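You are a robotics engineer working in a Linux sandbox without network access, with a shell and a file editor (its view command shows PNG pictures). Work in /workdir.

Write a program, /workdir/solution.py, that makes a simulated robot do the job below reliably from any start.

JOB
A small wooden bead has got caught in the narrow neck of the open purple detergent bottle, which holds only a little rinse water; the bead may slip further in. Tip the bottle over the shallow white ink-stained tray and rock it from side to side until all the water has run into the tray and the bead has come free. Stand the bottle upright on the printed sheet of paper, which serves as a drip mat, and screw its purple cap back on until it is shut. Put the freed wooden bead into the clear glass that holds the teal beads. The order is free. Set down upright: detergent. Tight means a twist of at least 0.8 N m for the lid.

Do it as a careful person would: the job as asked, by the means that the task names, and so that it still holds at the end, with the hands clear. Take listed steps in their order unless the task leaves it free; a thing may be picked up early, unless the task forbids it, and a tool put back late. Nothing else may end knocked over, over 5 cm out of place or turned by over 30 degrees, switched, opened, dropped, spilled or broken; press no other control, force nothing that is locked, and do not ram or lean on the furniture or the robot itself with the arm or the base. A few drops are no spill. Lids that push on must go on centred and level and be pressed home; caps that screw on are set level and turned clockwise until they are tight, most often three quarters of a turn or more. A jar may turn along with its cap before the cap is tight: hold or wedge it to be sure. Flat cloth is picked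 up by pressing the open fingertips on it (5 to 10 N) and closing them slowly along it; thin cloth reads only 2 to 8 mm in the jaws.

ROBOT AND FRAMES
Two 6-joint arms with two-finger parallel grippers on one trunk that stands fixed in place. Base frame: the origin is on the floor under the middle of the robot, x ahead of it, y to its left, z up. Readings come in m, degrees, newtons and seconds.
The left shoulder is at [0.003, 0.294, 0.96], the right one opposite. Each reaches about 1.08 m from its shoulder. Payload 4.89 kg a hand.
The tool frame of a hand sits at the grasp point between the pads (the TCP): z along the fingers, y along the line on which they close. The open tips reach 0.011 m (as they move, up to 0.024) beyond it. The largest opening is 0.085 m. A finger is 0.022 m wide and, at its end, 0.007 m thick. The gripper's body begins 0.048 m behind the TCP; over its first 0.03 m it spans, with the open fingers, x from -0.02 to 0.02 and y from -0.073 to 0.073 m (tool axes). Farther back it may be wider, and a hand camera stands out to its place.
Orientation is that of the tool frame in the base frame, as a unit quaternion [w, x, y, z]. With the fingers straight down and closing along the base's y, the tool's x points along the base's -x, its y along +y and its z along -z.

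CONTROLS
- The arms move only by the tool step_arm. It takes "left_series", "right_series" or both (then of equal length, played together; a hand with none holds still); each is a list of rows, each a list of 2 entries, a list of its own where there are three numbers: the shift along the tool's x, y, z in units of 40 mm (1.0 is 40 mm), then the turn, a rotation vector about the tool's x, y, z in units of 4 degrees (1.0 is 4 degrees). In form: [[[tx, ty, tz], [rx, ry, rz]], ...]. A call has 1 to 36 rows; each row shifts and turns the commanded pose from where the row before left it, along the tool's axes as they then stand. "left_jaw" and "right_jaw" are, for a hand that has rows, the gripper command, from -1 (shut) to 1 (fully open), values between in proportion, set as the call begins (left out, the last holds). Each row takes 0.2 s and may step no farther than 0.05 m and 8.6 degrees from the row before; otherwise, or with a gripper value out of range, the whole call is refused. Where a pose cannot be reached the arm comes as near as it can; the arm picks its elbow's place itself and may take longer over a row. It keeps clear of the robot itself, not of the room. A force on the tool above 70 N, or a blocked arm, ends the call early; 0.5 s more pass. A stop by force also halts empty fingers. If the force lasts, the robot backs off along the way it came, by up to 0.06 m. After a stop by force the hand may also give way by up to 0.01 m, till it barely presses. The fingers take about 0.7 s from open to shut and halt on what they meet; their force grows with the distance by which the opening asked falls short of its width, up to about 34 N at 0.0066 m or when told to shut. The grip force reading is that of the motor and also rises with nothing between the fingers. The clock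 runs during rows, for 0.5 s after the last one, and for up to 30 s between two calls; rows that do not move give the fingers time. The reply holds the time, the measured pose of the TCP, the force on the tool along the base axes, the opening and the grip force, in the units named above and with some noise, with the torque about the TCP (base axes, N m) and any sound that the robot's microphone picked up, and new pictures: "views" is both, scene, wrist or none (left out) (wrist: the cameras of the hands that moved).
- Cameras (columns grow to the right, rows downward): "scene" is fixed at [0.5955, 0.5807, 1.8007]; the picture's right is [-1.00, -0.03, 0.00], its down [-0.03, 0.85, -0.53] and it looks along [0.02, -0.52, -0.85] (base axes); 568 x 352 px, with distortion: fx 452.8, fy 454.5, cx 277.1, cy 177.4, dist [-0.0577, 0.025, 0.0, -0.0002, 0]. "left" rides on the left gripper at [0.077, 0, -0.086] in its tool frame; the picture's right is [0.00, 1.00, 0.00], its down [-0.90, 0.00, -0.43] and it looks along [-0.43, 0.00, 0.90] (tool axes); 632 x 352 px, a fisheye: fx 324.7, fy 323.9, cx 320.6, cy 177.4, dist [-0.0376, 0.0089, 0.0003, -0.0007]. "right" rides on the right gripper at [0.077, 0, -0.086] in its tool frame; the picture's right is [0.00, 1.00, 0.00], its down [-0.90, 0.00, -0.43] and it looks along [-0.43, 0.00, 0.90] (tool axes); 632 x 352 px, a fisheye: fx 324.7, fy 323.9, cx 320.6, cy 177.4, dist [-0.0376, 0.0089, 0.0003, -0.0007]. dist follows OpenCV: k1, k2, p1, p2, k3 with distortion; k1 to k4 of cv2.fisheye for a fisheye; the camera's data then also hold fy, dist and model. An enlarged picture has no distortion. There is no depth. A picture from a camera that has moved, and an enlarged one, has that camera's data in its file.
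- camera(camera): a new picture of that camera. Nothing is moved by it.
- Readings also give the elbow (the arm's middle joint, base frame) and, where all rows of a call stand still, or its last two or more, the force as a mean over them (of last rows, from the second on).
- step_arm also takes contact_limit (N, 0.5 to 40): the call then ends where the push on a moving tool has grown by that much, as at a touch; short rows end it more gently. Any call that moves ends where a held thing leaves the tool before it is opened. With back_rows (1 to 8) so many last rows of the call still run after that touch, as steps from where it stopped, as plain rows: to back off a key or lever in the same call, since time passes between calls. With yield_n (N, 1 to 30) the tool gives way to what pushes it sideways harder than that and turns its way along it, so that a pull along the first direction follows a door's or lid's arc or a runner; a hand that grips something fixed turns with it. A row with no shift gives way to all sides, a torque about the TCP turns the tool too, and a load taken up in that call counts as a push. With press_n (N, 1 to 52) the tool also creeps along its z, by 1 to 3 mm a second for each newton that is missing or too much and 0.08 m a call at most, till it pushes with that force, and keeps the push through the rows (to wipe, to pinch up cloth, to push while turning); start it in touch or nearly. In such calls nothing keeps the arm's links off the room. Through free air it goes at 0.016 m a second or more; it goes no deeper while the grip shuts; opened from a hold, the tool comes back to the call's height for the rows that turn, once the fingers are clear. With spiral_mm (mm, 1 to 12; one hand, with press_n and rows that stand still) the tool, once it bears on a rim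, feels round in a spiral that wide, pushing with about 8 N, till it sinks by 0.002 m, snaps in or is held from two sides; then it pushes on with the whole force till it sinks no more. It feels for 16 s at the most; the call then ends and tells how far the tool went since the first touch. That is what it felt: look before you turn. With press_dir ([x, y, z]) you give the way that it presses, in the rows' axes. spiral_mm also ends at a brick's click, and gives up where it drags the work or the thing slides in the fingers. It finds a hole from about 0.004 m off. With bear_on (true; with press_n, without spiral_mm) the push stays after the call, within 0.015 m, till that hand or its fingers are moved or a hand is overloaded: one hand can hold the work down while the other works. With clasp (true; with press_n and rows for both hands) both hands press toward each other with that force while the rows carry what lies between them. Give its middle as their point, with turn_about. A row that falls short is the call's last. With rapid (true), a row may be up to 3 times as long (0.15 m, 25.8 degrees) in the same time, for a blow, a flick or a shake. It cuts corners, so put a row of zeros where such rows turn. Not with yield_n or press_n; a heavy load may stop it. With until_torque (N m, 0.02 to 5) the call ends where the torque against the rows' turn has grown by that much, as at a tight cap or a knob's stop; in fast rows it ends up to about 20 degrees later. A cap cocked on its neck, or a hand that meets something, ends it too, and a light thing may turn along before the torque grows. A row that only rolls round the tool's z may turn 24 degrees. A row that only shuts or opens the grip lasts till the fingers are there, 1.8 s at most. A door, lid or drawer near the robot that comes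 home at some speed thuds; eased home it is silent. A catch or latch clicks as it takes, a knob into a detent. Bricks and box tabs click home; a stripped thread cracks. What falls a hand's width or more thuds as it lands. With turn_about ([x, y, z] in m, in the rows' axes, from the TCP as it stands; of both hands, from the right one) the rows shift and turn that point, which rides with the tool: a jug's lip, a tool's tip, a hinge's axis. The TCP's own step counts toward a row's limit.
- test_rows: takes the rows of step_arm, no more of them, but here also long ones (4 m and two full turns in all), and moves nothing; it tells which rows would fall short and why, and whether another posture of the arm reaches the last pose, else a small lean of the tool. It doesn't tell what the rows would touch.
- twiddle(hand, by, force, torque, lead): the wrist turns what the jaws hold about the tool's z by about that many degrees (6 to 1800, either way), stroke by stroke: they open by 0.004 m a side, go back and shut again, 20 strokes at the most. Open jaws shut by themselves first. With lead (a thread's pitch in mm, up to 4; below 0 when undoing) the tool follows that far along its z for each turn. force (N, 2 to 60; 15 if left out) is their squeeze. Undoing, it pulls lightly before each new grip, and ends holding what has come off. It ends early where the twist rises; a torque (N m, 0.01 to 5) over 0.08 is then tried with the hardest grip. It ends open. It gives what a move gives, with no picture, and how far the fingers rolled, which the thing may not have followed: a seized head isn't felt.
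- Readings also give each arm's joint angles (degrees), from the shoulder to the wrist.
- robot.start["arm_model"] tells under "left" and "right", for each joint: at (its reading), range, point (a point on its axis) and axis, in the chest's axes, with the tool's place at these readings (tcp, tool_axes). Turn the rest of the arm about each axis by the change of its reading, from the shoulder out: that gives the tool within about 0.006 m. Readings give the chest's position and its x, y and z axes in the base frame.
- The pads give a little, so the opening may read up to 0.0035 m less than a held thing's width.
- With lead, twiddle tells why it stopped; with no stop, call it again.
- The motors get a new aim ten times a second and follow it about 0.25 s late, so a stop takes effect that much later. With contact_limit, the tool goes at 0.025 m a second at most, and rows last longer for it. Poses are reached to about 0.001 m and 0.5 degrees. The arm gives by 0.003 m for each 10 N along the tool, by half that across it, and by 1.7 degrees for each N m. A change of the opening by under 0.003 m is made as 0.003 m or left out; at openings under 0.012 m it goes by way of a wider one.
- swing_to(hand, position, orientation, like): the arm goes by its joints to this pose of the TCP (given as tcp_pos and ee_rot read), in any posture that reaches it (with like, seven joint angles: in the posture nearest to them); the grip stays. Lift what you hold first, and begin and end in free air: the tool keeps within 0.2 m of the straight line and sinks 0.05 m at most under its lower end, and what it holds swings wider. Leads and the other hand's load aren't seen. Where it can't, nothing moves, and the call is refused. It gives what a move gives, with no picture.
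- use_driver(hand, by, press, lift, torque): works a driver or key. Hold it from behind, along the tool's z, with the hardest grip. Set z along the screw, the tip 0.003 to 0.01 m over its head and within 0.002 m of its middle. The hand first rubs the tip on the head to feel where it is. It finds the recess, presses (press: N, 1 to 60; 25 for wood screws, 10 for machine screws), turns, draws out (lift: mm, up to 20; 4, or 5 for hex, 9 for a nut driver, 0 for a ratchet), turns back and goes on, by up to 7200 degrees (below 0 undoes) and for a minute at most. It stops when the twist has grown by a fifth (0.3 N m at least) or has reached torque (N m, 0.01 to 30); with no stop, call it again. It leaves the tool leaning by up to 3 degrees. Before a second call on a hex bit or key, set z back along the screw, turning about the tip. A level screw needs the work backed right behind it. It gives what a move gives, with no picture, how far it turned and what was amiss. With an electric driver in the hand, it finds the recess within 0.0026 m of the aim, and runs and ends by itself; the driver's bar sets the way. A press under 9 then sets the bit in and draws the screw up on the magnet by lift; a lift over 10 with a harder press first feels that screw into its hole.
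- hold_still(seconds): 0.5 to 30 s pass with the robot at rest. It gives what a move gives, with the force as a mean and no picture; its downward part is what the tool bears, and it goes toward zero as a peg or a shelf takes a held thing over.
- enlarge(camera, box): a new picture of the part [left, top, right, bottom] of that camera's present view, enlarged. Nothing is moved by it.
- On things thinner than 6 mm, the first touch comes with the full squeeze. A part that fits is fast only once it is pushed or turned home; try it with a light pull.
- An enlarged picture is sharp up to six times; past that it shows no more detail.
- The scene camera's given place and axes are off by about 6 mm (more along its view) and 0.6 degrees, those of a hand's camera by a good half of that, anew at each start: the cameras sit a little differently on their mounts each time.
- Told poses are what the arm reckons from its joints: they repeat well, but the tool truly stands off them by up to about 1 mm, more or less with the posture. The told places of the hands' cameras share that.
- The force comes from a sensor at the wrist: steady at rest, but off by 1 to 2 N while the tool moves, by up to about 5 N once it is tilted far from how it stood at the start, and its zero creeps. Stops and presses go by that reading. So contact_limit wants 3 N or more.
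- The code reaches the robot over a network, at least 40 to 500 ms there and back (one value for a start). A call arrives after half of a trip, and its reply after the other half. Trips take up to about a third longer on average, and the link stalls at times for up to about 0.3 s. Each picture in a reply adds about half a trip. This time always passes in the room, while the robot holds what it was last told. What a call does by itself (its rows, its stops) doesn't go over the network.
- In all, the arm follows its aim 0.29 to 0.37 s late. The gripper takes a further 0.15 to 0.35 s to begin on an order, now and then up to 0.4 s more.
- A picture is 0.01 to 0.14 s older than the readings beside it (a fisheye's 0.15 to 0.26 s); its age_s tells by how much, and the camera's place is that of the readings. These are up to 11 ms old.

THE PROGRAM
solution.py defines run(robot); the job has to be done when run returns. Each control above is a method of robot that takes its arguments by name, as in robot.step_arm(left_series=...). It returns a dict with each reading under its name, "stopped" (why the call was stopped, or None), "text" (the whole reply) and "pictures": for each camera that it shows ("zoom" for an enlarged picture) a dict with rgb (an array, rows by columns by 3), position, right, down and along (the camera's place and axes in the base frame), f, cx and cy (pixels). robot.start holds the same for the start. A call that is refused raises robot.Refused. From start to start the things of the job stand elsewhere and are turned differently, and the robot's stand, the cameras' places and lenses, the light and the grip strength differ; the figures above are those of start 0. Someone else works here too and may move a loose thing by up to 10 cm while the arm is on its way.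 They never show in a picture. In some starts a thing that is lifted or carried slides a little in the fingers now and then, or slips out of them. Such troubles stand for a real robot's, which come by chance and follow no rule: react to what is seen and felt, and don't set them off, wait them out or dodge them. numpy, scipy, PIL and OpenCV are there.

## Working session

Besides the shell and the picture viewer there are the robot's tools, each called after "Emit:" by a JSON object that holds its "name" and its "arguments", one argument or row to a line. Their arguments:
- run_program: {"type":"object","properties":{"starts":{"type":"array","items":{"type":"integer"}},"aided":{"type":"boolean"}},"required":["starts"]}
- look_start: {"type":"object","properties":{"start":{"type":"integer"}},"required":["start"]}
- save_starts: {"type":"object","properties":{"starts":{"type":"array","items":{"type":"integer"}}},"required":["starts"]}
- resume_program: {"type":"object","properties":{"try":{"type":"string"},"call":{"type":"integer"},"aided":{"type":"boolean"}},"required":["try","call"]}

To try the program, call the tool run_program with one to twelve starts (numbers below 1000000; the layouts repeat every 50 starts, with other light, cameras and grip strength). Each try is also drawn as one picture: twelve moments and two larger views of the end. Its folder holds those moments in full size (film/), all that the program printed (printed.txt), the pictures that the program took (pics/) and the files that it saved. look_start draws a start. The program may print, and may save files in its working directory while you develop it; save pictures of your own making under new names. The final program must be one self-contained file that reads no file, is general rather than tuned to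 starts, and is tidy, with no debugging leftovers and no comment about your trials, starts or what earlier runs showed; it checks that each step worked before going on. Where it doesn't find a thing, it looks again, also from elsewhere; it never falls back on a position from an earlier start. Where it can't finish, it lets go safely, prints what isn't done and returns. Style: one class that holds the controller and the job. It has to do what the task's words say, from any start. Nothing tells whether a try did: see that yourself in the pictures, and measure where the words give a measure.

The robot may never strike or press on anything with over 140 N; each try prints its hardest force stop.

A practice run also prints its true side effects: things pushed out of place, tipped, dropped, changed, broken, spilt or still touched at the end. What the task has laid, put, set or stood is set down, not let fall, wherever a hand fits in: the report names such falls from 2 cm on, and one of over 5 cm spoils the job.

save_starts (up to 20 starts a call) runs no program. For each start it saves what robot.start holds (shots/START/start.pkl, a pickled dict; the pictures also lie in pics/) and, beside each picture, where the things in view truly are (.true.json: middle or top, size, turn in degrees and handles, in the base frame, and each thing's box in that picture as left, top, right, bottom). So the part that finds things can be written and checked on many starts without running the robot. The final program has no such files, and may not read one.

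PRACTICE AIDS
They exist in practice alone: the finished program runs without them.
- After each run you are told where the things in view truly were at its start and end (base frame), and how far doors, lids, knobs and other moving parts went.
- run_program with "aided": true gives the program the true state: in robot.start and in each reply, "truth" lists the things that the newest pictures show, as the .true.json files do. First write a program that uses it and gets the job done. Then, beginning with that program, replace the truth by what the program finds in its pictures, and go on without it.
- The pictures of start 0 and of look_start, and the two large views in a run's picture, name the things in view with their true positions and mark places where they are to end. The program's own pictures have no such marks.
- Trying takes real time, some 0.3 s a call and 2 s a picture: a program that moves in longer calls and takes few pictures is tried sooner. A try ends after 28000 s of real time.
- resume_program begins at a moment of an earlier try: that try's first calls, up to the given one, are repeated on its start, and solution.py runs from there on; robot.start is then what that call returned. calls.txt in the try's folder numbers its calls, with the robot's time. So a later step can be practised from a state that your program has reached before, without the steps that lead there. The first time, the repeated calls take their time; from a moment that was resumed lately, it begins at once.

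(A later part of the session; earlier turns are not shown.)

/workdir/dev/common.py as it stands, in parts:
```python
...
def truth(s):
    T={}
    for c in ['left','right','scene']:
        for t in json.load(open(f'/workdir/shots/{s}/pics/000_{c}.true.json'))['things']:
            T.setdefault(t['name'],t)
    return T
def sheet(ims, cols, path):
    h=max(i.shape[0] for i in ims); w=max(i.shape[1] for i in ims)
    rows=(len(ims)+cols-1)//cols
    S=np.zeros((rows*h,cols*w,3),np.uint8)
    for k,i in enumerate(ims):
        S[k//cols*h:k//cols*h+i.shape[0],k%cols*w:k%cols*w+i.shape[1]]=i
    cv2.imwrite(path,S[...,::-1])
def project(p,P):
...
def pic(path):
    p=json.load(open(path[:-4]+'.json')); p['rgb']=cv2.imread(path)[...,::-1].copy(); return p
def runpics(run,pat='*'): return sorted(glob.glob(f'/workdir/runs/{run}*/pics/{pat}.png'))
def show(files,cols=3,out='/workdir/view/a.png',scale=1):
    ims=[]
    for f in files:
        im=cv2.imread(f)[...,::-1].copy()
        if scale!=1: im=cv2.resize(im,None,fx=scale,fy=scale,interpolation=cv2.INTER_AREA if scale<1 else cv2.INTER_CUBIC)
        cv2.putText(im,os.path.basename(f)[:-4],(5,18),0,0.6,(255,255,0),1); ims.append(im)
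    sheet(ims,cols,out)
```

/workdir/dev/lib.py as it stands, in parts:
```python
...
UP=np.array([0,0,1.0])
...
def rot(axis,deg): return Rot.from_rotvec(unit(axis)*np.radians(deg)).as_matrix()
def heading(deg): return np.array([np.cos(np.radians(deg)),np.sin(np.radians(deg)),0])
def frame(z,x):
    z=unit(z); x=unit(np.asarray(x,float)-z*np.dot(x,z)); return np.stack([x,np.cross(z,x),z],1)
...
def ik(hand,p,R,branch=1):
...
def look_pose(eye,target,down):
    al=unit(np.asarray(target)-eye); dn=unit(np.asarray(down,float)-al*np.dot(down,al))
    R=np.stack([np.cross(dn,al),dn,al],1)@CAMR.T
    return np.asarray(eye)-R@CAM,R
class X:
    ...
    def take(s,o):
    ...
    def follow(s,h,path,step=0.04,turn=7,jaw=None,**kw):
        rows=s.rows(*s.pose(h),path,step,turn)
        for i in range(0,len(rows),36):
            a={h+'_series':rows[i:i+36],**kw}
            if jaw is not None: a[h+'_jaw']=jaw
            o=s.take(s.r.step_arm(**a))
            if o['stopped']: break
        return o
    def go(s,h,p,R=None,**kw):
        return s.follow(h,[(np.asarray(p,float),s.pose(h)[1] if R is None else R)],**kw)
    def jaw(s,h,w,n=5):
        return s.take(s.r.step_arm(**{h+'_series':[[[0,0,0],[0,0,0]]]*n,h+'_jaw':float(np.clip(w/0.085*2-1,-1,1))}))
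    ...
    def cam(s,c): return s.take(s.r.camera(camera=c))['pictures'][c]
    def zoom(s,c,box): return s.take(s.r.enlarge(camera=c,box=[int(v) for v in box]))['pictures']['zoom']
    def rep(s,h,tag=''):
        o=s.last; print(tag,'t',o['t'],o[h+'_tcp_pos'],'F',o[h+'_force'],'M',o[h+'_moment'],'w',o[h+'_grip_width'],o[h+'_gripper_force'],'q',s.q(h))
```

View /workdir/view/a.png

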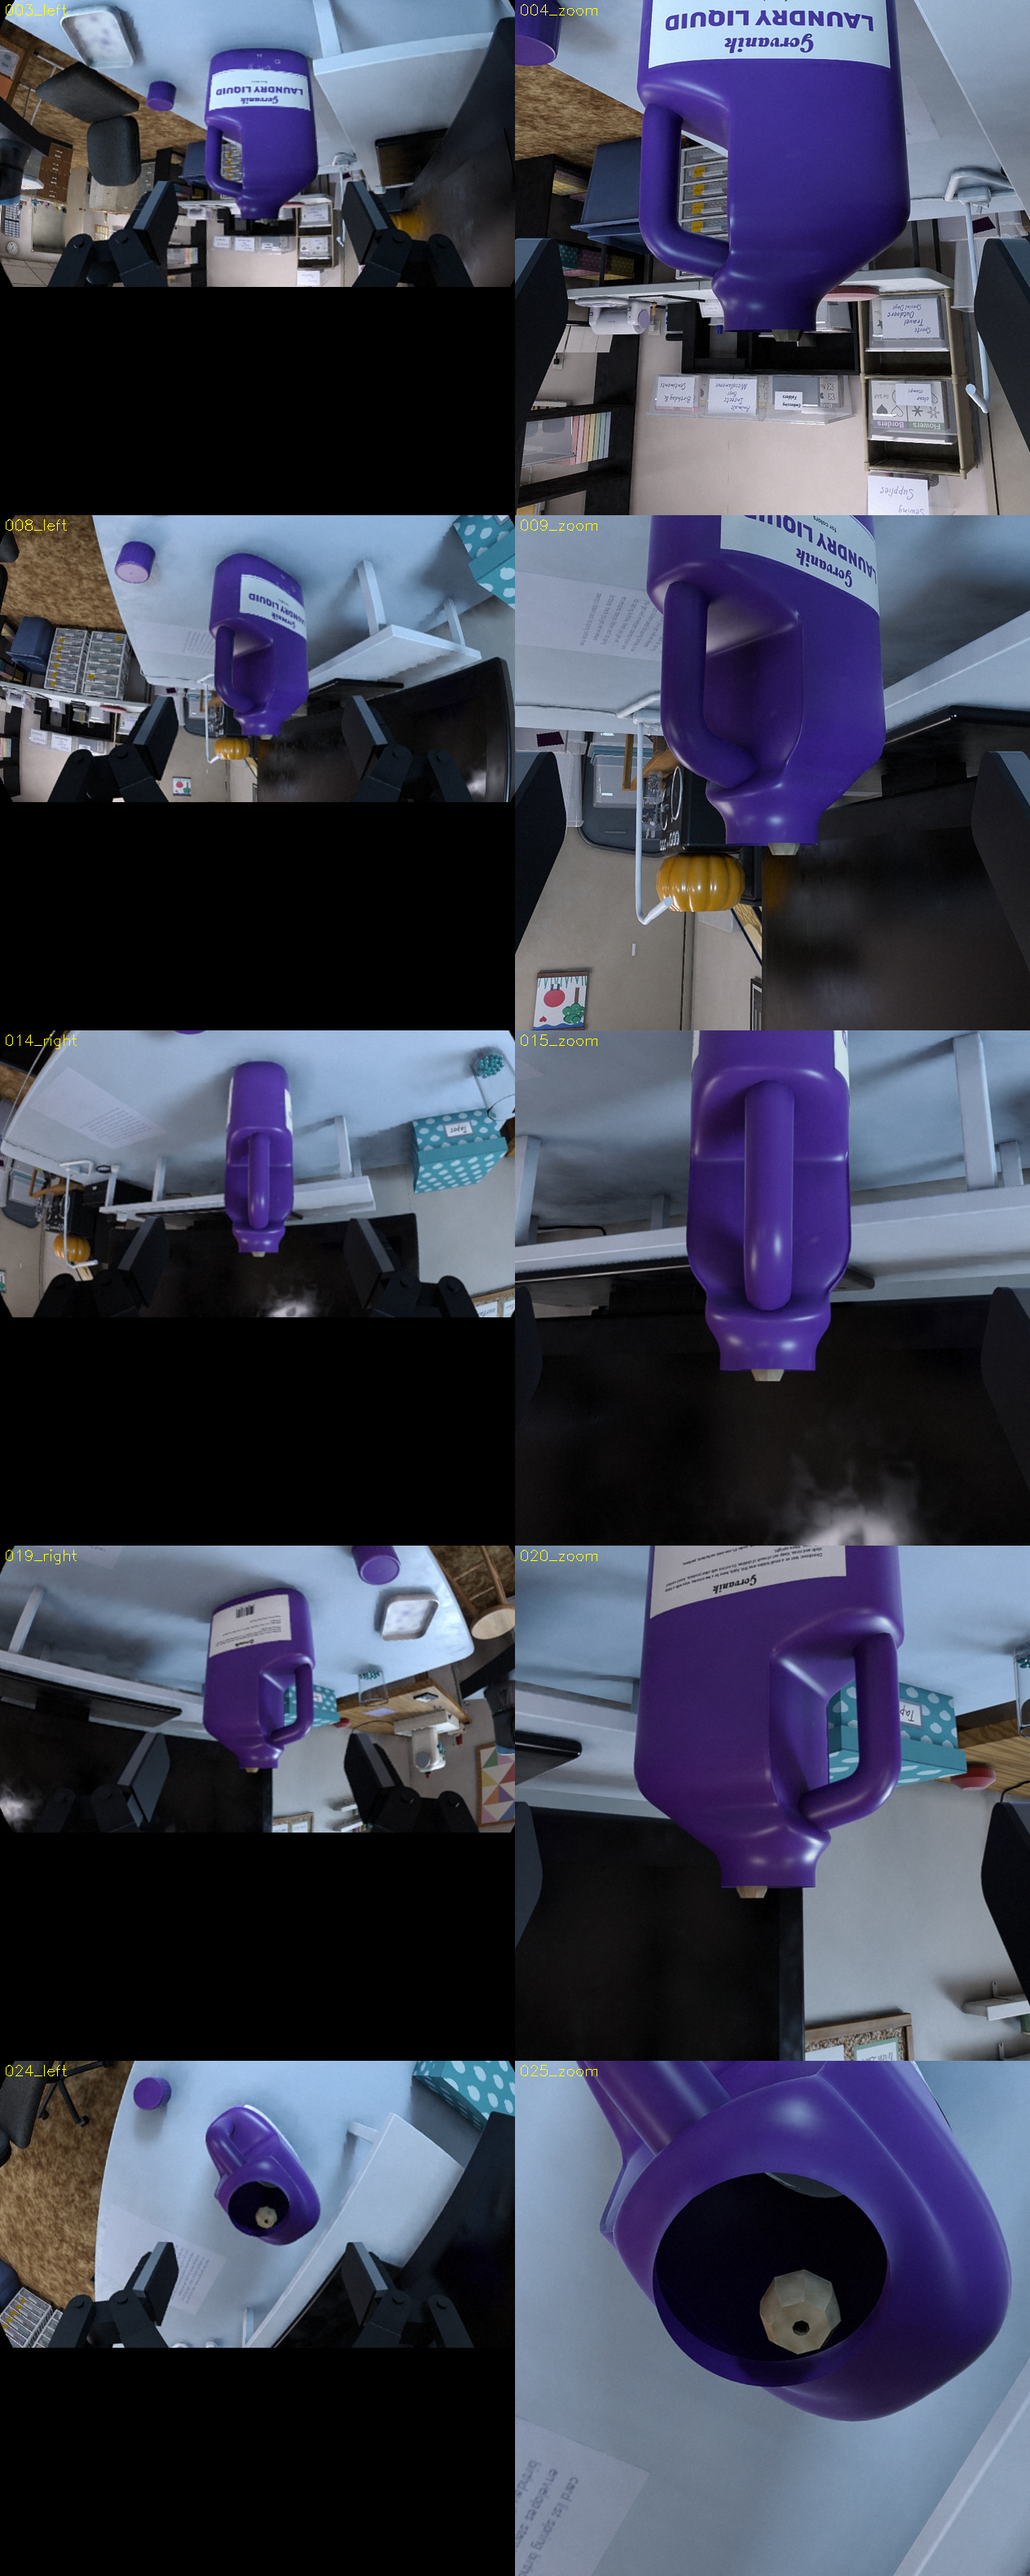

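```bash
cd /workdir/dev; cat > prof.py <<'E'
from common import *
from lib import heading
c=np.array([0.849,0.108,0.74]); yaw=-162.2
def plane(p,e1,off=np.zeros(3)):
    a=np.arange(-0.11,0.11,0.0004); b=np.arange(0.28,-0.02,-0.0004)
    A,B=np.meshgrid(a,b); P=c+off+A[...,None]*e1+B[...,None]*np.array([0,0,1.])
    uv=project(p,P).astype(np.float32); im=cv2.remap(p['rgb'],uv[...,0],uv[...,1],cv2.INTER_CUBIC)
    im=(255*(im/255.)**0.6).astype(np.uint8)
    for x in np.arange(-0.1,0.11,0.02):
        k=int(round((x+0.11)/0.0004)); cv2.line(im,(k,0),(k,750),(255,255,0),1); cv2.putText(im,f'{x*1000:.0f}',(k,12),0,0.4,(255,0,0))
    for x in np.arange(0,0.28,0.02):
        k=int(round((0.28-x)/0.0004)); cv2.line(im,(0,k),(750,k),(255,255,0),1); cv2.putText(im,f'{x*1000:.0f}',(0,k),0,0.4,(255,0,0))
    return im
R='/workdir/runs/004_start5/pics/'
sheet([plane(pic(R+'003_left.png'),heading(yaw)),plane(pic(R+'004_zoom.png'),heading(yaw)),plane(pic(R+'015_zoom.png'),heading(yaw+90))],3,'../view/a.png')
E
python3 prof.py
```

```text
(no output)
```

View /workdir/view/a.png

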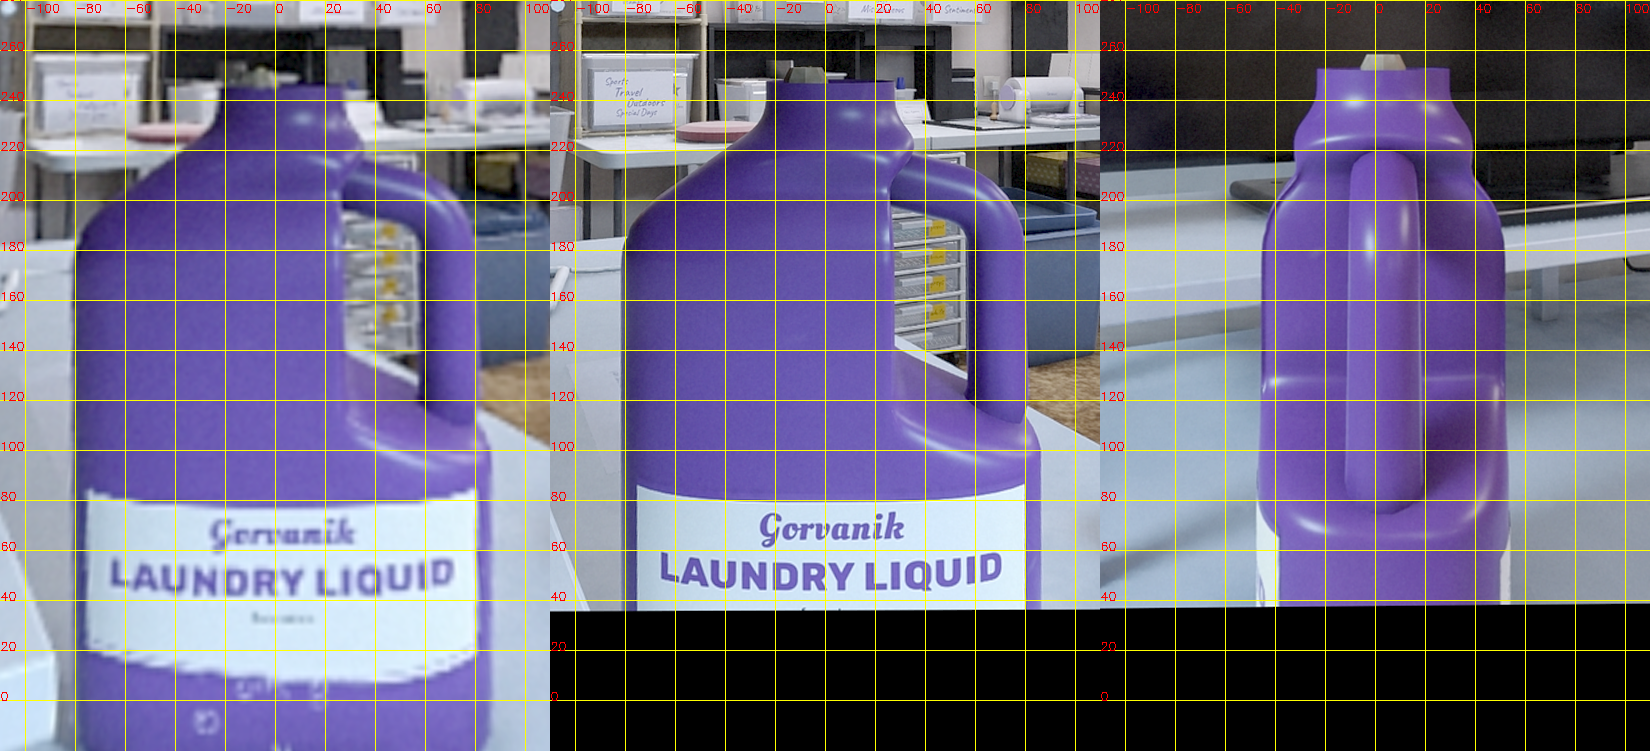

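```bash
cd /workdir/dev; sed -i "s/ex=\[l for l in o\['text'\].split('\\\\n') if not l.startswith(('left_','right_','chest','t:'))\]/ex=[l for l in o['text'].split('\\\\n') if not l.startswith(('left_','right_','chest','t:','taken','left joints allow','right joints allow')) and 'of its own' not in l]/" lib.py; grep -n "ex=" lib.py
cat > t1.py <<'E'
from lib import *
c=np.array([0.849,0.108,0.74]); yaw=-162; tray=np.array([0.58,0.132,0.74])
beta=20
B=rot(UP,yaw)
G_R=frame([-np.cos(np.radians(beta)),0,-np.sin(np.radians(beta))],[0,0,-1]); G_p=np.array([0.064,0,0.16])
print(ik('right',c+B@G_p,B@G_R))
M=np.array([0,0,0.25])
for head in (30,45,60):
  for sgn in (1,-1):
    print(head,sgn)
    for roll in (0,45,90,120,150,170,180):
        gam=20-0*roll/180
        z=heading(head)*np.cos(np.radians(gam))-UP*np.sin(np.radians(gam))
        R=rot(z,sgn*roll)@frame(z,-UP); Bw=R@G_R.T
        m=tray+[0,0,0.06]; p=m+Bw@(G_p-M)
        q=ik('right',p,R); g=Bw.T@-UP
        print(roll,None if q is None else q.round(),g.round(2),np.degrees(np.arccos(-g[2])).round())
E
python3 t1.py
```

```text
63:        ex=[l for l in o['text'].split('\n') if not l.startswith(('left_','right_','chest','t:','taken','left joints allow','right joints allow')) and 'of its own' not in l]
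[ 29.07701093  58.74513565  79.29575999 207.69209643 100.40130063
   3.8307603 ]
30 1
0 [ 41.  72. 104. 246. 100.   4.] [ 0.  0. -1.] 0.0
45 [ 49.  69.  99. 237. 108.  52.] [-0.09  0.66 -0.74] 42.0
90 [ 51.  61.  97. 227. 110.  97.] [-0.32  0.94 -0.12] 83.0
120 [ 49.  56.  97. 222. 108. 127.] [-0.48  0.81  0.32] 109.0
150 [ 45.  51. 100. 220. 104. 155.] [-0.6   0.47  0.65] 130.0
170 [ 41.  49. 102. 221. 100. 174.] [-0.64  0.16  0.75] 139.0
180 [  39.   48.  104.  222.   99. -177.] [-0.64  0.    0.77] 140.0
30 -1
0 [ 41.  72. 104. 246. 100.   4.] [ 0.  0. -1.] 0.0
45 [ 31.  68. 109. 247.  91. -45.] [-0.09 -0.66 -0.74] 42.0
90 [ 27.  58. 112. 240.  87. -91.] [-0.32 -0.94 -0.12] 83.0
120 [  29.   52.  110.  232.   89. -120.] [-0.48 -0.81  0.32] 109.0
150 [  33.   48.  108.  226.   93. -149.] [-0.6  -0.47  0.65] 130.0
170 [  37.   48.  105.  223.   97. -168.] [-0.64 -0.16  0.75] 139.0
180 [  39.   48.  104.  222.   99. -177.] [-0.64 -0.    0.77] 140.0
45 1
0 [ 31.  72. 107. 248.  77.  -5.] [ 0.  0. -1.] 0.0
45 [ 41.  68. 106. 244.  86.  44.] [-0.09  0.66 -0.74] 42.0
90 [ 44.  59. 106. 235.  89.  90.] [-0.32  0.94 -0.12] 83.0
120 [ 43.  53. 106. 229.  88. 119.] [-0.48  0.81  0.32] 109.0
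150 [ 39.  49. 106. 224.  84. 148.] [-0.6   0.47  0.65] 130.0
170 [ 35.  47. 106. 223.  81. 167.] [-0.64  0.16  0.75] 139.0
180 [ 33.  47. 106. 223.  79. 176.] [-0.64  0.    0.77] 140.0
45 -1
0 [ 31.  72. 107. 248.  77.  -5.] [ 0.  0. -1.] 0.0
45 [ 23.  68. 108. 244.  69. -53.] [-0.09 -0.66 -0.74] 42.0
90 [ 20.  59. 108. 235.  67. -99.] [-0.32 -0.94 -0.12] 83.0
120 [  23.   53.  107.  228.   69. -128.] [-0.48 -0.81  0.32] 109.0
150 [  27.   48.  107.  224.   73. -156.] [-0.6  -0.47  0.65] 130.0
170 [  31.   47.  106.  223.   77. -175.] [-0.64 -0.16  0.75] 139.0
180 [ 33.  47. 106. 223.  79. 176.] [-0.64 -0.    0.77] 140.0
60 1
0 [ 22.  72. 106. 243.  55. -15.] [ 0. -0. -1.] 0.0
45 [ 31.  68. 110. 245.  63.  34.] [-0.09  0.66 -0.74] 42.0
90 [ 36.  58. 111. 238.  68.  81.] [-0.32  0.94 -0.12] 83.0
120 [ 35.  52. 111. 230.  67. 111.] [-0.48  0.81  0.32] 109.0
150 [ 32.  48. 108. 224.  64. 140.] [-0.6   0.47  0.65] 130.0
170 [ 29.  47. 106. 220.  61. 158.] [-0.64  0.16  0.75] 139.0
180 [ 27.  47. 106. 219.  59. 168.] [-0.64 -0.    0.77] 140.0
60 -1
0 [ 22.  72. 106. 243.  55. -15.] [ 0. -0. -1.] 0.0
45 [ 16.  68. 103. 234.  50. -63.] [-0.09 -0.66 -0.74] 42.0
90 [  16.   60.  101.  224.   49. -108.] [-0.32 -0.94 -0.12] 83.0
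120 [  18.   54.  101.  219.   51. -137.] [-0.48 -0.81  0.32] 109.0
150 [  22.   49.  103.  218.   55. -165.] [-0.6  -0.47  0.65] 130.0
170 [ 26.  48. 105. 218.  58. 177.] [-0.64 -0.16  0.75] 139.0
180 [ 27.  47. 106. 219.  59. 168.] [-0.64  0.    0.77] 140.0
```

```bash
cd /workdir/dev; cat >> lib.py <<'E'
def hull_points():
    t=np.linspace(0,2*np.pi,24,endpoint=False); out=[]
    for z,a,b,n in [(0,.0825,.046,3.5),(.1,.0825,.046,3.5),(.19,.0825,.046,3.5),(.222,.036,.034,2),(.25,.025,.025,2)]:
        x=a*np.sign(np.cos(t))*np.abs(np.cos(t))**(2/n); y=b*np.sign(np.sin(t))*np.abs(np.sin(t))**(2/n)
        if z==.19: x=np.minimum(x,0.025)
        out.append(np.stack([x,y,np.full_like(x,z)],1))
    return np.concatenate(out+[[[0.078,0,0.2]]])
HULL=hull_points(); MOUTH=np.array([0,0,0.25])
E
cat > e2.py <<'E'
def run(robot):
    x=X(robot)
    b=x.truth['laundry detergent']; c=np.array([*b['centre'][:2],0.74]); yaw=b['yaw']
    tray=np.array([*x.truth['mixing tray']['centre'][:2],0.74])
    beta=20; B=rot(UP,yaw)
    G_R=frame([-np.cos(np.radians(beta)),0,-np.sin(np.radians(beta))],[0,0,-1]); G_p=np.array([0.064,0,0.16])
    P,R=c+B@G_p,B@G_R
    def state(tag):
        t=x.truth; b=t['laundry detergent']; print(tag,{k:v for k,v in b.items() if k not in('name','size')},'BEAD',t['wooden bead']['centre'],t['wooden bead']['tilt'], {k:v for k,v in t['mixing tray'].items() if k not in ('name','size')})
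    x.go('left',*look_pose(tray+[-0.05,0.38,0.30],tray+[0,0,0.08],[0,0,1]))
    x.go('right',P-0.1*R[:,2]+[0,0,0.1],R); x.go('right',P-0.1*R[:,2],R); x.rep('right')
    x.go('right',P,R,step=0.015,contact_limit=10); x.rep('right')
    x.jaw('right',0,8); x.rep('right','closed')
    x.take(robot.hold_still(seconds=1)); print(x.last['right_mean force']); x.cam('scene'); state('grasped')
    x.go('right',P+[0,0,0.05],R,step=0.01); x.take(robot.hold_still(seconds=1)); x.rep('right','lifted'); print(x.last['right_mean force']); x.cam('scene'); state('lifted')
    def at(roll,gam=20,head=30):
        z=heading(head)*np.cos(np.radians(gam))-UP*np.sin(np.radians(gam))
        R=rot(z,-roll)@frame(z,-UP); Bw=R@G_R.T
        low=((HULL-MOUTH)@Bw.T)[:,2].min()
        m=tray+[0,0,0.035-low]
        return m+Bw@(G_p-MOUTH),R
    x.go('right',*at(0),step=0.02); x.cam('scene'); state('over')
    last=0
    for roll in (45,70,90,105,120,135,150,170):
        x.follow('right',[at(r) for r in np.linspace(last,roll,int((roll-last)/2.5)+1)[1:]]); last=roll
        x.take(robot.hold_still(seconds=1)); x.rep('right',roll); print(x.last['right_mean force'])
        p=x.cam('left'); state(roll)
    for gam in (10,0):
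        x.go('right',*at(170,gam),turn=2); x.take(robot.hold_still(seconds=2)); x.rep('right',gam); print(x.last['right_mean force'])
        p=x.cam('left'); state(gam)
E
cat lib.py e2.py > ../solution.py
```

```text
(no output)
```

Emit:
{"name": "run_program", "arguments": {
  "starts": [5],
  "aided": true
}}

```text
start 5: the program ran to its end; ended at 71 s after 42 calls; force stops 0; side effects: detergent tipped; detergent is still touched; picture: runs/005_start5/film.png
truly, at the start (base frame, m): laundry detergent middle [0.849, 0.108, 0.881], turned -162.0 degrees; mixing tray middle [0.58, 0.132, 0.748], turned 100.0 degrees; paper sheet middle [1.011, -0.212, 0.74], its own corners [[0.835, -0.222, 0.74], [0.977, -0.385, 0.74], [1.187, -0.202, 0.74], [1.046, -0.039, 0.74]], 100% lying open; wooden bead middle [0.859, 0.111, 0.99], turned 108.0 degrees; bead jar middle [0.585, 0.4, 0.786], turned -40.0 degrees
truly, at the end (base frame, m): laundry detergent middle [0.621, 0.135, 0.884], turned -147.0 degrees; mixing tray middle [0.58, 0.132, 0.748], turned 100.0 degrees; paper sheet middle [1.011, -0.212, 0.74], its own corners [[0.835, -0.222, 0.74], [0.977, -0.385, 0.74], [1.187, -0.202, 0.74], [1.046, -0.039, 0.74]], 100% lying open; wooden bead middle [0.59, 0.158, 0.753], turned 162.0 degrees; bead jar middle [0.585, 0.4, 0.786], turned -40.0 degrees; lid middle [0.686, -0.021, 0.76], turned -45.0 degrees; keepsake box lid middle [0.82, 0.594, 0.828], turned -42.0 degrees; cassette tape middle [0.297, 0.608, 0.765], turned -33.0 degrees; keepsake box middle [0.82, 0.594, 0.79], turned -42.0 degrees
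0.132, 0.748], 'yaw': 100.0, 'tilt': 0, 'foot_top_z': [0.74, 0.756]}
120 t 49.0 [0.6178, 0.0471, 0.8788] F [-0.5, -0.2, -3.0] M [0.05, -0.07, 0.0] w 0.0239 41.9 q [  29.    49.3  111.2  230.4   89.1 -120.6]
[-0.75, 0.05, -3.02]
120 {'centre': [0.67, 0.081, 0.854], 'yaw': -130.0, 'tilt': 109, 'foot_top_z': [0.73, 0.977], 'handles': [[0.614, 0.046, 0.88]]} BEAD [0.572, 0.142, 0.753] 115 {'centre': [0.58, 0.132, 0.748], 'yaw': 100.0, 'tilt': 0, 'foot_top_z': [0.74, 0.756]}
135 t 52.9 [0.6164, 0.0661, 0.8878] F [-0.8, 0.1, -3.2] M [0.06, -0.11, -0.05] w 0.0239 42.6 q [  31.1   48.9  109.3  228.4   91.2 -134.5]
[-0.86, 0.04, -3.12]
135 {'centre': [0.668, 0.099, 0.862], 'yaw': -133.0, 'tilt': 120, 'foot_top_z': [0.715, 1.01], 'handles': [[0.613, 0.065, 0.888]]} BEAD [0.572, 0.142, 0.753] 115 {'centre': [0.58, 0.132, 0.748], 'yaw': 100.0, 'tilt': 0, 'foot_top_z': [0.74, 0.756]}
150 t 56.7 [0.6095, 0.0875, 0.893] F [-0.6, 0.5, -2.9] M [0.01, -0.06, -0.08] w 0.0239 41.6 q [  33.5   48.8  107.5  226.5   93.5 -148.7]
[-0.63, 0.16, -3.13]
150 {'centre': [0.661, 0.12, 0.866], 'yaw': -137.0, 'tilt': 130, 'foot_top_z': [0.704, 1.029], 'handles': [[0.606, 0.086, 0.893]]} BEAD [0.577, 0.147, 0.753] 90 {'centre': [0.58, 0.132, 0.748], 'yaw': 100.0, 'tilt': 0, 'foot_top_z': [0.74, 0.756]}
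170 t 60.9 [0.5964, 0.1208, 0.8995] F [-0.4, 0.1, -3.3] M [0.06, -0.12, -0.03] w 0.0239 41.7 q [  37.3   48.8  104.7  223.3   96.9 -167.6]
[-0.34, 0.22, -3.0]
170 {'centre': [0.649, 0.151, 0.872], 'yaw': -146.0, 'tilt': 138, 'foot_top_z': [0.706, 1.038], 'handles': [[0.593, 0.119, 0.9]]} BEAD [0.582, 0.149, 0.753] 90 {'centre': [0.58, 0.132, 0.748], 'yaw': 100.0, 'tilt': 0, 'foot_top_z': [0.74, 0.756]}
10 t 65.8 [0.58, 0.1104, 0.8965] F [-0.5, 0.0, -2.7] M [0.06, -0.06, -0.02] w 0.0239 41.9 q [  37.5   54.2  105.5  239.3   97.  -168.8]
[-0.65, 0.1, -3.1]
10 {'centre': [0.635, 0.143, 0.88], 'yaw': -146.0, 'tilt': 147, 'foot_top_z': [0.71, 1.049], 'handles': [[0.577, 0.108, 0.896]]} BEAD [0.585, 0.152, 0.753] 90 {'centre': [0.58, 0.132, 0.748], 'yaw': 100.0, 'tilt': 0, 'foot_top_z': [0.74, 0.756]}
0 t 70.7 [0.5636, 0.1011, 0.8894] F [-0.5, 0.1, -1.8] M [0.07, -0.03, -0.02] w 0.0239 41.8 q [  38.1   61.1  103.1  254.5   98.1 -170. ]
[-0.6, 0.42, -2.03]
0 {'centre': [0.621, 0.135, 0.884], 'yaw': -147.0, 'tilt': 157, 'foot_top_z': [0.717, 1.052], 'handles': [[0.56, 0.099, 0.888]]} BEAD [0.59, 0.158, 0.753] 90 {'centre': [0.58, 0.132, 0.748], 'yaw': 100.0, 'tilt': 0, 'foot_top_z': [0.74, 0.756]}
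```

```bash
cd /workdir/dev; cut -c1-230 ../runs/005_start5/printed.txt | head -26; python3 -c "
from common import *
f=runpics('005','*left')[1:]; show(f[1:],3,scale=0.9)"
```

```text
 t 7.9 [0.6995, 0.0597, 0.934] F [-0.5, 0.9, -1.1] M [-0.01, -0.16, -0.11] w 0.0853 0.1 q [ 31.   48.2  97.3 215.5 102.5   4.5]
 t 12.7 [0.7882, 0.0883, 0.9] F [-1.4, 1.1, -0.9] M [-0.01, -0.17, -0.18] w 0.0853 0.1 q [ 29.1  58.6  79.3 207.3 100.5   3.9]
closed t 16.4 [0.7883, 0.0883, 0.8999] F [-1.1, 0.9, -1.2] M [0.0, -0.19, -0.15] w 0.0239 42.0 q [ 29.1  58.6  79.3 207.2 100.5   3.9]
[-1.4, 0.72, -1.18]
grasped {'centre': [0.849, 0.108, 0.881], 'yaw': -162.0, 'tilt': 0, 'foot_top_z': [0.74, 1.023], 'handles': [[0.786, 0.087, 0.903]]} BEAD [0.859, 0.111, 0.99] 0 {'centre': [0.58, 0.132, 0.748], 'yaw': 100.0, 'tilt': 0, 'foot_top_z
lifted t 21.9 [0.7886, 0.0887, 0.9496] F [-1.1, 0.6, -3.2] M [-0.01, -0.14, -0.13] w 0.0239 41.8 q [ 29.1  54.   80.  203.7 100.5   3.8]
[-0.96, 0.43, -3.18]
lifted {'centre': [0.85, 0.108, 0.931], 'yaw': -162.0, 'tilt': 0, 'foot_top_z': [0.789, 1.074], 'handles': [[0.786, 0.087, 0.952]]} BEAD [0.858, 0.111, 1.04] 0 {'centre': [0.58, 0.132, 0.748], 'yaw': 100.0, 'tilt': 0, 'foot_top_z'
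over {'centre': [0.579, 0.131, 0.916], 'yaw': -150.0, 'tilt': 0, 'foot_top_z': [0.774, 1.059], 'handles': [[0.521, 0.097, 0.937]]} BEAD [0.587, 0.136, 1.025] 0 {'centre': [0.58, 0.132, 0.748], 'yaw': 100.0, 'tilt': 0, 'foot_top_z'
45 t 32.2 [0.5716, 0.0401, 0.9332] F [-0.7, 0.7, -2.7] M [0.0, -0.03, -0.09] w 0.0239 41.2 q [ 31.   39.7 119.  228.9  90.9 -44.5]
[-0.41, 0.6, -2.72]
45 {'centre': [0.625, 0.075, 0.914], 'yaw': -136.0, 'tilt': 42, 'foot_top_z': [0.77, 1.057], 'handles': [[0.568, 0.039, 0.935]]} BEAD [0.577, 0.142, 0.986] 42 {'centre': [0.58, 0.132, 0.748], 'yaw': 100.0, 'tilt': 0, 'foot_top_z':
70 t 37.0 [0.5949, 0.0252, 0.9043] F [-0.4, 0.2, -2.8] M [0.04, 0.0, -0.02] w 0.0239 41.8 q [ 28.1  44.2 117.4 231.7  88.3 -70.6]
[-0.65, 0.13, -2.62]
70 {'centre': [0.648, 0.06, 0.883], 'yaw': -131.0, 'tilt': 65, 'foot_top_z': [0.766, 1.001], 'handles': [[0.592, 0.025, 0.906]]} BEAD [0.578, 0.138, 0.917] 65 {'centre': [0.58, 0.132, 0.748], 'yaw': 100.0, 'tilt': 0, 'foot_top_z':
90 t 41.2 [0.6093, 0.0263, 0.8724] F [-1.2, 0.1, -2.9] M [0.05, -0.06, -0.06] w 0.0239 41.8 q [ 27.4  49.1 114.6 233.5  87.7 -90.6]
[-0.98, -0.02, -2.82]
90 {'centre': [0.661, 0.061, 0.849], 'yaw': -129.0, 'tilt': 83, 'foot_top_z': [0.762, 0.937], 'handles': [[0.606, 0.025, 0.874]]} BEAD [0.58, 0.135, 0.849] 83 {'centre': [0.58, 0.132, 0.748], 'yaw': 100.0, 'tilt': 0, 'foot_top_z':
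105 t 45.1 [0.6161, 0.0342, 0.8657] F [-0.7, -0.4, -3.3] M [0.08, -0.11, 0.01] w 0.0239 41.9 q [  27.6   50.6  112.6  233.3   87.4 -105.8]
[-0.52, -0.39, -3.13]
105 {'centre': [0.668, 0.069, 0.842], 'yaw': -128.0, 'tilt': 96, 'foot_top_z': [0.751, 0.932], 'handles': [[0.613, 0.033, 0.867]]} BEAD [0.582, 0.132, 0.816] 96 {'centre': [0.58, 0.132, 0.748], 'yaw': 100.0, 'tilt': 0, 'foot_top_z
120 t 49.0 [0.6178, 0.0471, 0.8788] F [-0.5, -0.2, -3.0] M [0.05, -0.07, 0.0] w 0.0239 41.9 q [  29.    49.3  111.2  230.4   89.1 -120.6]
[-0.75, 0.05, -3.02]
120 {'centre': [0.67, 0.081, 0.854], 'yaw': -130.0, 'tilt': 109, 'foot_top_z': [0.73, 0.977], 'handles': [[0.614, 0.046, 0.88]]} BEAD [0.572, 0.142, 0.753] 115 {'centre': [0.58, 0.132, 0.748], 'yaw': 100.0, 'tilt': 0, 'foot_top_z'
135 t 52.9 [0.6164, 0.0661, 0.8878] F [-0.8, 0.1, -3.2] M [0.06, -0.11, -0.05] w 0.0239 42.6 q [  31.1   48.9  109.3  228.4   91.2 -134.5]
[-0.86, 0.04, -3.12]
```

View /workdir/view/a.png

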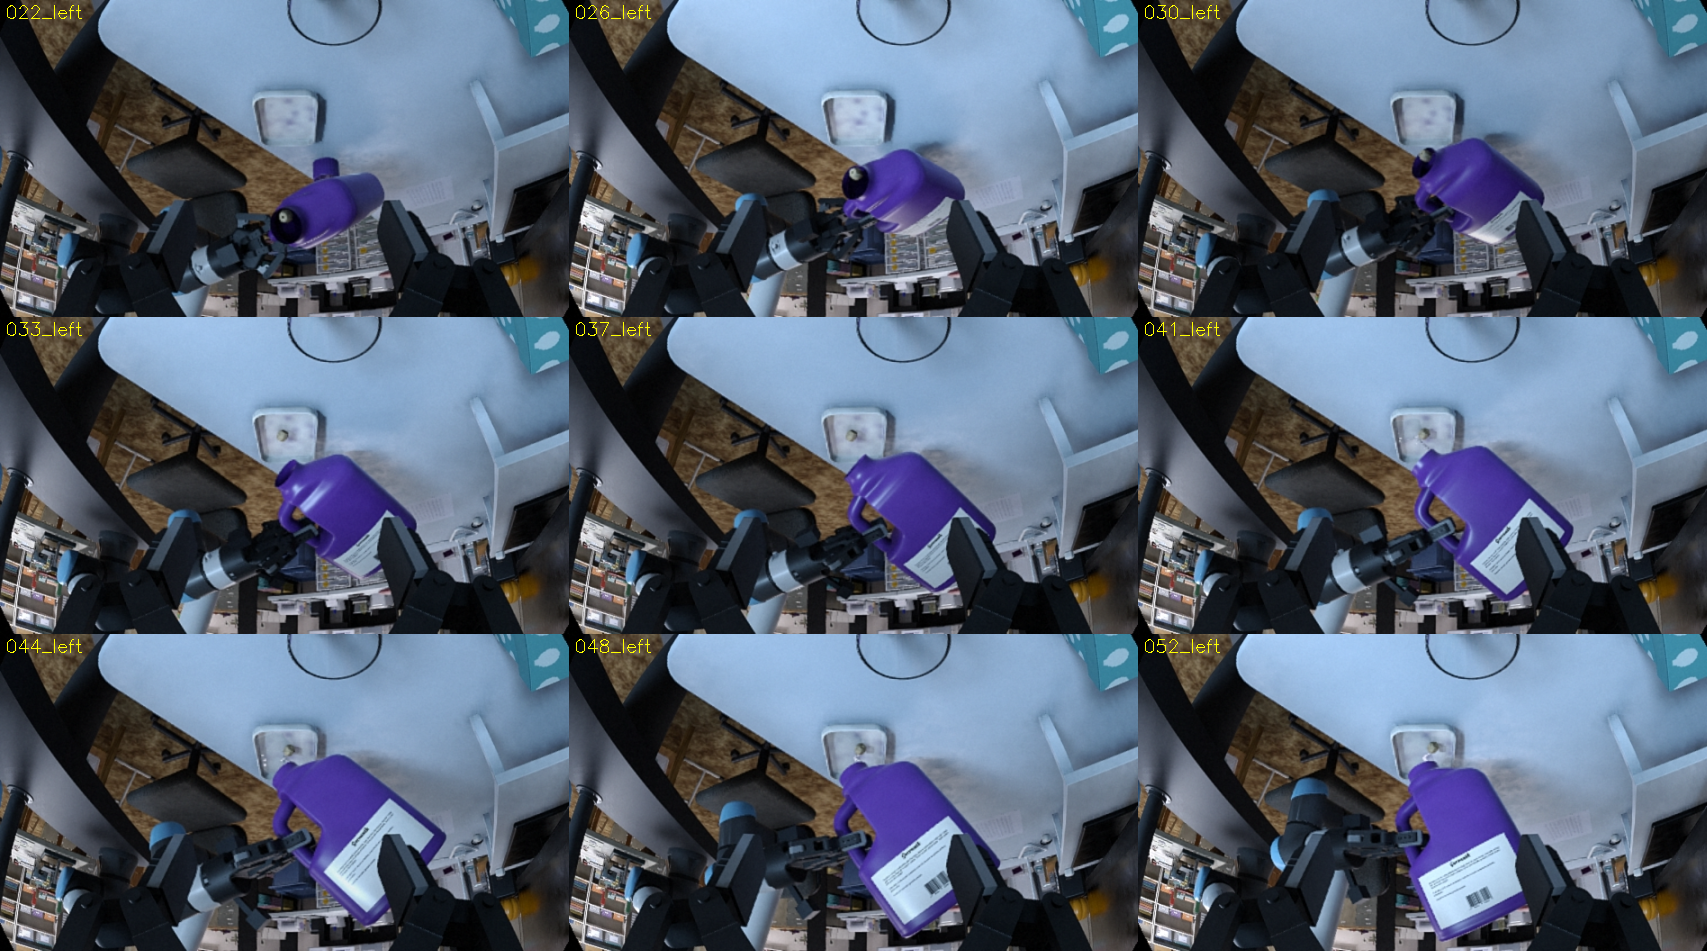

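```bash
cd /workdir/dev; ls ../runs/005_start5/film; python3 -c "
from common import *
f=runpics('005','*left')[-6:]
ims=[cv2.resize(cv2.imread(k)[85:185,260:380,::-1],None,fx=4,fy=4,interpolation=cv2.INTER_CUBIC) for k in f]
sheet(ims,3,'../view/a.png')"
```

```text
00_0s.png
01_6s.png
02_18s.png
03_18s.png
04_22s.png
05_26s.png
06_40s.png
07_45s.png
08_51s.png
09_57s.png
10_71s.png
11_71s.png
```

View /workdir/view/a.png

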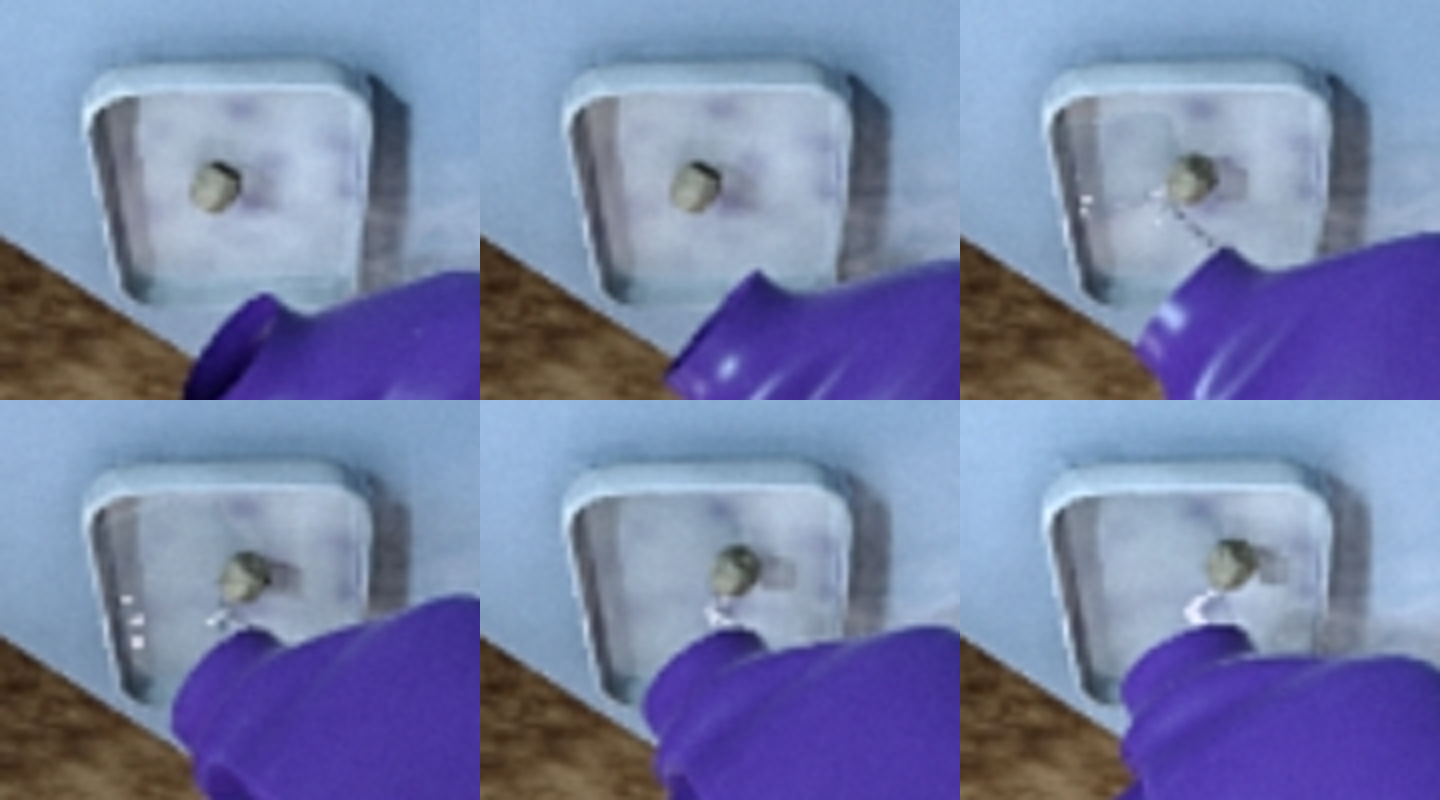

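View /workdir/runs/005_start5/film.png

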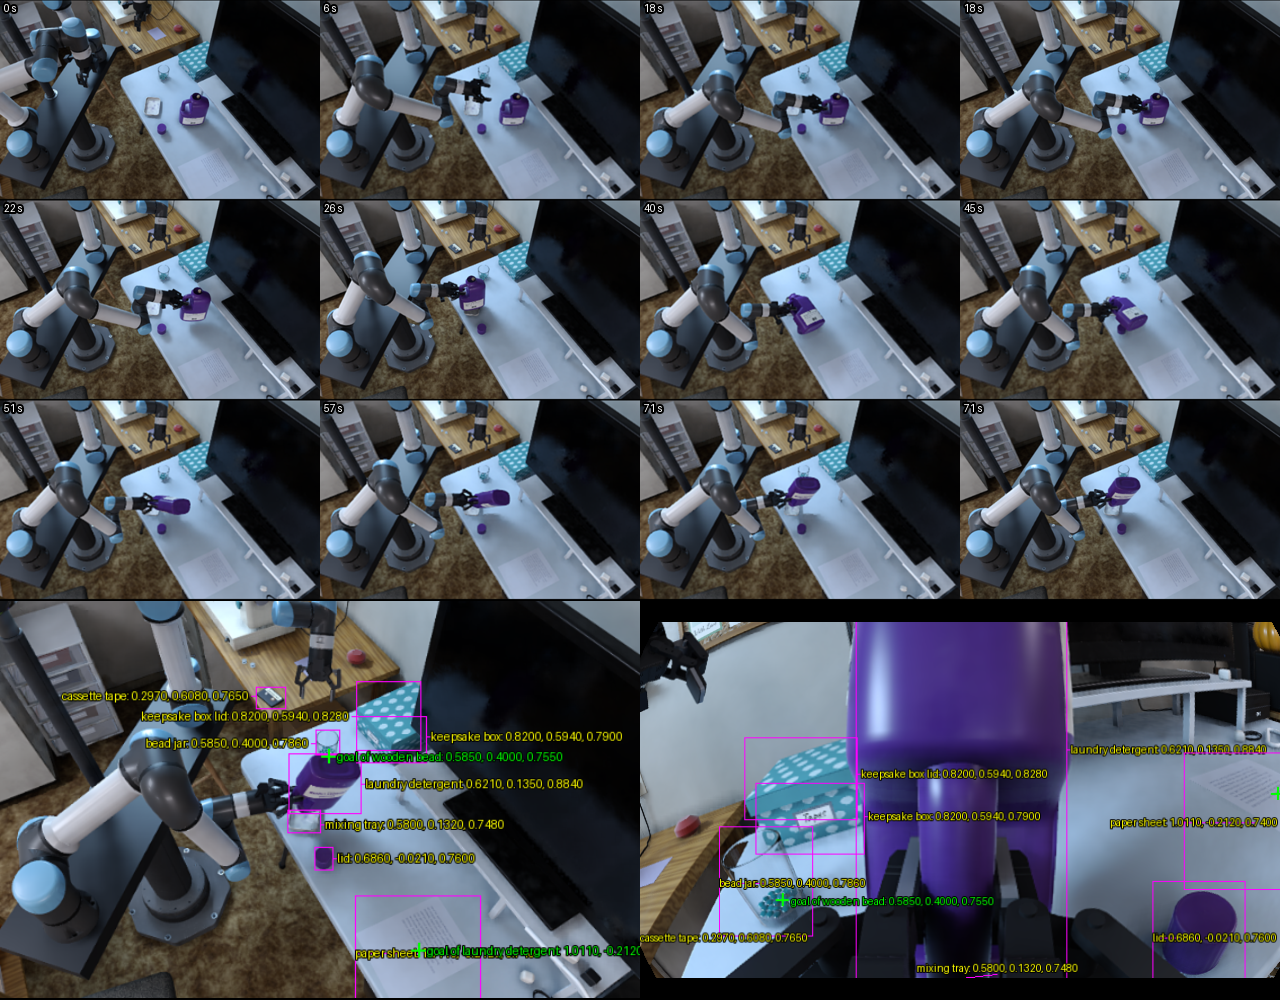

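```bash
cd /workdir/dev; tail -5 ../runs/005_start5/calls.txt; cat > e3.py <<'E'
def run(robot):
    x=X(robot)
    tray=np.array([0.58,0.132,0.74])
    beta=20
    G_R=frame([-np.cos(np.radians(beta)),0,-np.sin(np.radians(beta))],[0,0,-1]); G_p=np.array([0.064,0,0.16])
    def at(roll,gam=20,head=30,cl=0.035):
        z=heading(head)*np.cos(np.radians(gam))-UP*np.sin(np.radians(gam))
        R=rot(z,-roll)@frame(z,-UP); Bw=R@G_R.T
        low=((HULL-MOUTH)@Bw.T)[:,2].min()
        m=tray+[0,0,cl-low]
        return m+Bw@(G_p-MOUTH),R
    def watch(n,tag):
        for i in range(n):
            x.take(robot.hold_still(seconds=2)); x.zoom('left',[270,95,370,160]); print(tag,x.last['t'],x.last['right_mean force'],x.last['right_moment'],x.truth.get('wooden bead',{}).get('centre'))
    watch(4,'157')
    x.go('right',*at(170,0,cl=0.06),turn=2); watch(1,'157 higher')
    x.go('right',*at(172,-10,cl=0.08),turn=2); watch(3,'167')
    x.go('right',*at(170,20),turn=2)
    x.follow('right',[at(r) for r in np.linspace(170,0,35)[1:]])
    watch(1,'upright')
    x.go('right',[0.7886, 0.0887, 0.9496],rot(UP,-162)@G_R); watch(1,'same as lifted')
E
cat lib.py e3.py > ../solution.py
```

```text
38 65.8 s hold_still
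39 65.9 s camera
40 68.0 s step_arm
41 70.7 s hold_still
42 70.8 s camera
```

Emit:
{"name": "resume_program", "arguments": {
  "try": "runs/005_start5",
  "call": 42,
  "aided": true
}}

```text
start 5: the program ran to its end; ended at 116 s after 25 calls; force stops 0; side effects: detergent is still touched; picture: runs/006_start5/film.png
truly, at the start (base frame, m): laundry detergent middle [0.849, 0.108, 0.881], turned -162.0 degrees; mixing tray middle [0.58, 0.132, 0.748], turned 100.0 degrees; paper sheet middle [1.011, -0.212, 0.74], its own corners [[0.835, -0.222, 0.74], [0.977, -0.385, 0.74], [1.187, -0.202, 0.74], [1.046, -0.039, 0.74]], 100% lying open; wooden bead middle [0.859, 0.111, 0.99], turned 108.0 degrees; bead jar middle [0.585, 0.4, 0.786], turned -40.0 degrees
truly, at the end (base frame, m): laundry detergent middle [0.85, 0.108, 0.932], turned -162.0 degrees; mixing tray middle [0.58, 0.132, 0.748], turned 100.0 degrees; paper sheet middle [1.011, -0.212, 0.74], its own corners [[0.835, -0.222, 0.74], [0.977, -0.385, 0.74], [1.187, -0.202, 0.74], [1.046, -0.039, 0.74]], 100% lying open; wooden bead middle [0.59, 0.158, 0.753], turned 162.0 degrees; bead jar middle [0.585, 0.4, 0.786], turned -40.0 degrees; lid middle [0.686, -0.021, 0.76], turned -45.0 degrees; keepsake box lid middle [0.82, 0.594, 0.828], turned -42.0 degrees; cassette tape middle [0.297, 0.608, 0.765], turned -33.0 degrees; keepsake box middle [0.82, 0.594, 0.79], turned -42.0 degrees
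157 73.5 [-0.65, 0.41, -1.98] [0.08, -0.04, -0.04] [0.59, 0.158, 0.753]
157 76.3 [-0.69, 0.35, -1.92] [0.08, -0.06, -0.09] [0.59, 0.158, 0.753]
157 79.2 [-0.7, 0.35, -1.89] [0.09, -0.06, -0.07] [0.59, 0.158, 0.753]
157 82.0 [-0.71, 0.36, -1.82] [0.07, -0.02, -0.09] [0.59, 0.158, 0.753]
157 higher 85.9 [-1.33, 0.06, -3.34] [0.11, -0.11, -0.11] [0.59, 0.158, 0.753]
167 90.7 [-1.11, 0.16, -3.18] [0.12, -0.08, -0.06] [0.59, 0.158, 0.753]
167 93.6 [-1.13, 0.17, -3.2] [0.12, -0.08, -0.06] [0.59, 0.158, 0.753]
167 96.4 [-1.13, 0.18, -3.18] [0.13, -0.07, -0.06] [0.59, 0.158, 0.753]
upright 110.7 [-0.79, -0.02, -2.42] [0.03, -0.08, -0.02] [0.59, 0.158, 0.753]
same as lifted 115.7 [-1.31, 0.52, -2.31] [-0.03, -0.1, -0.13] [0.59, 0.158, 0.753]
```

```bash
cd /workdir/dev; python3 -c "
from common import *
f=runpics('006','*zoom'); show(f[:9],3,scale=0.85)"
```

```text
(no output)
```

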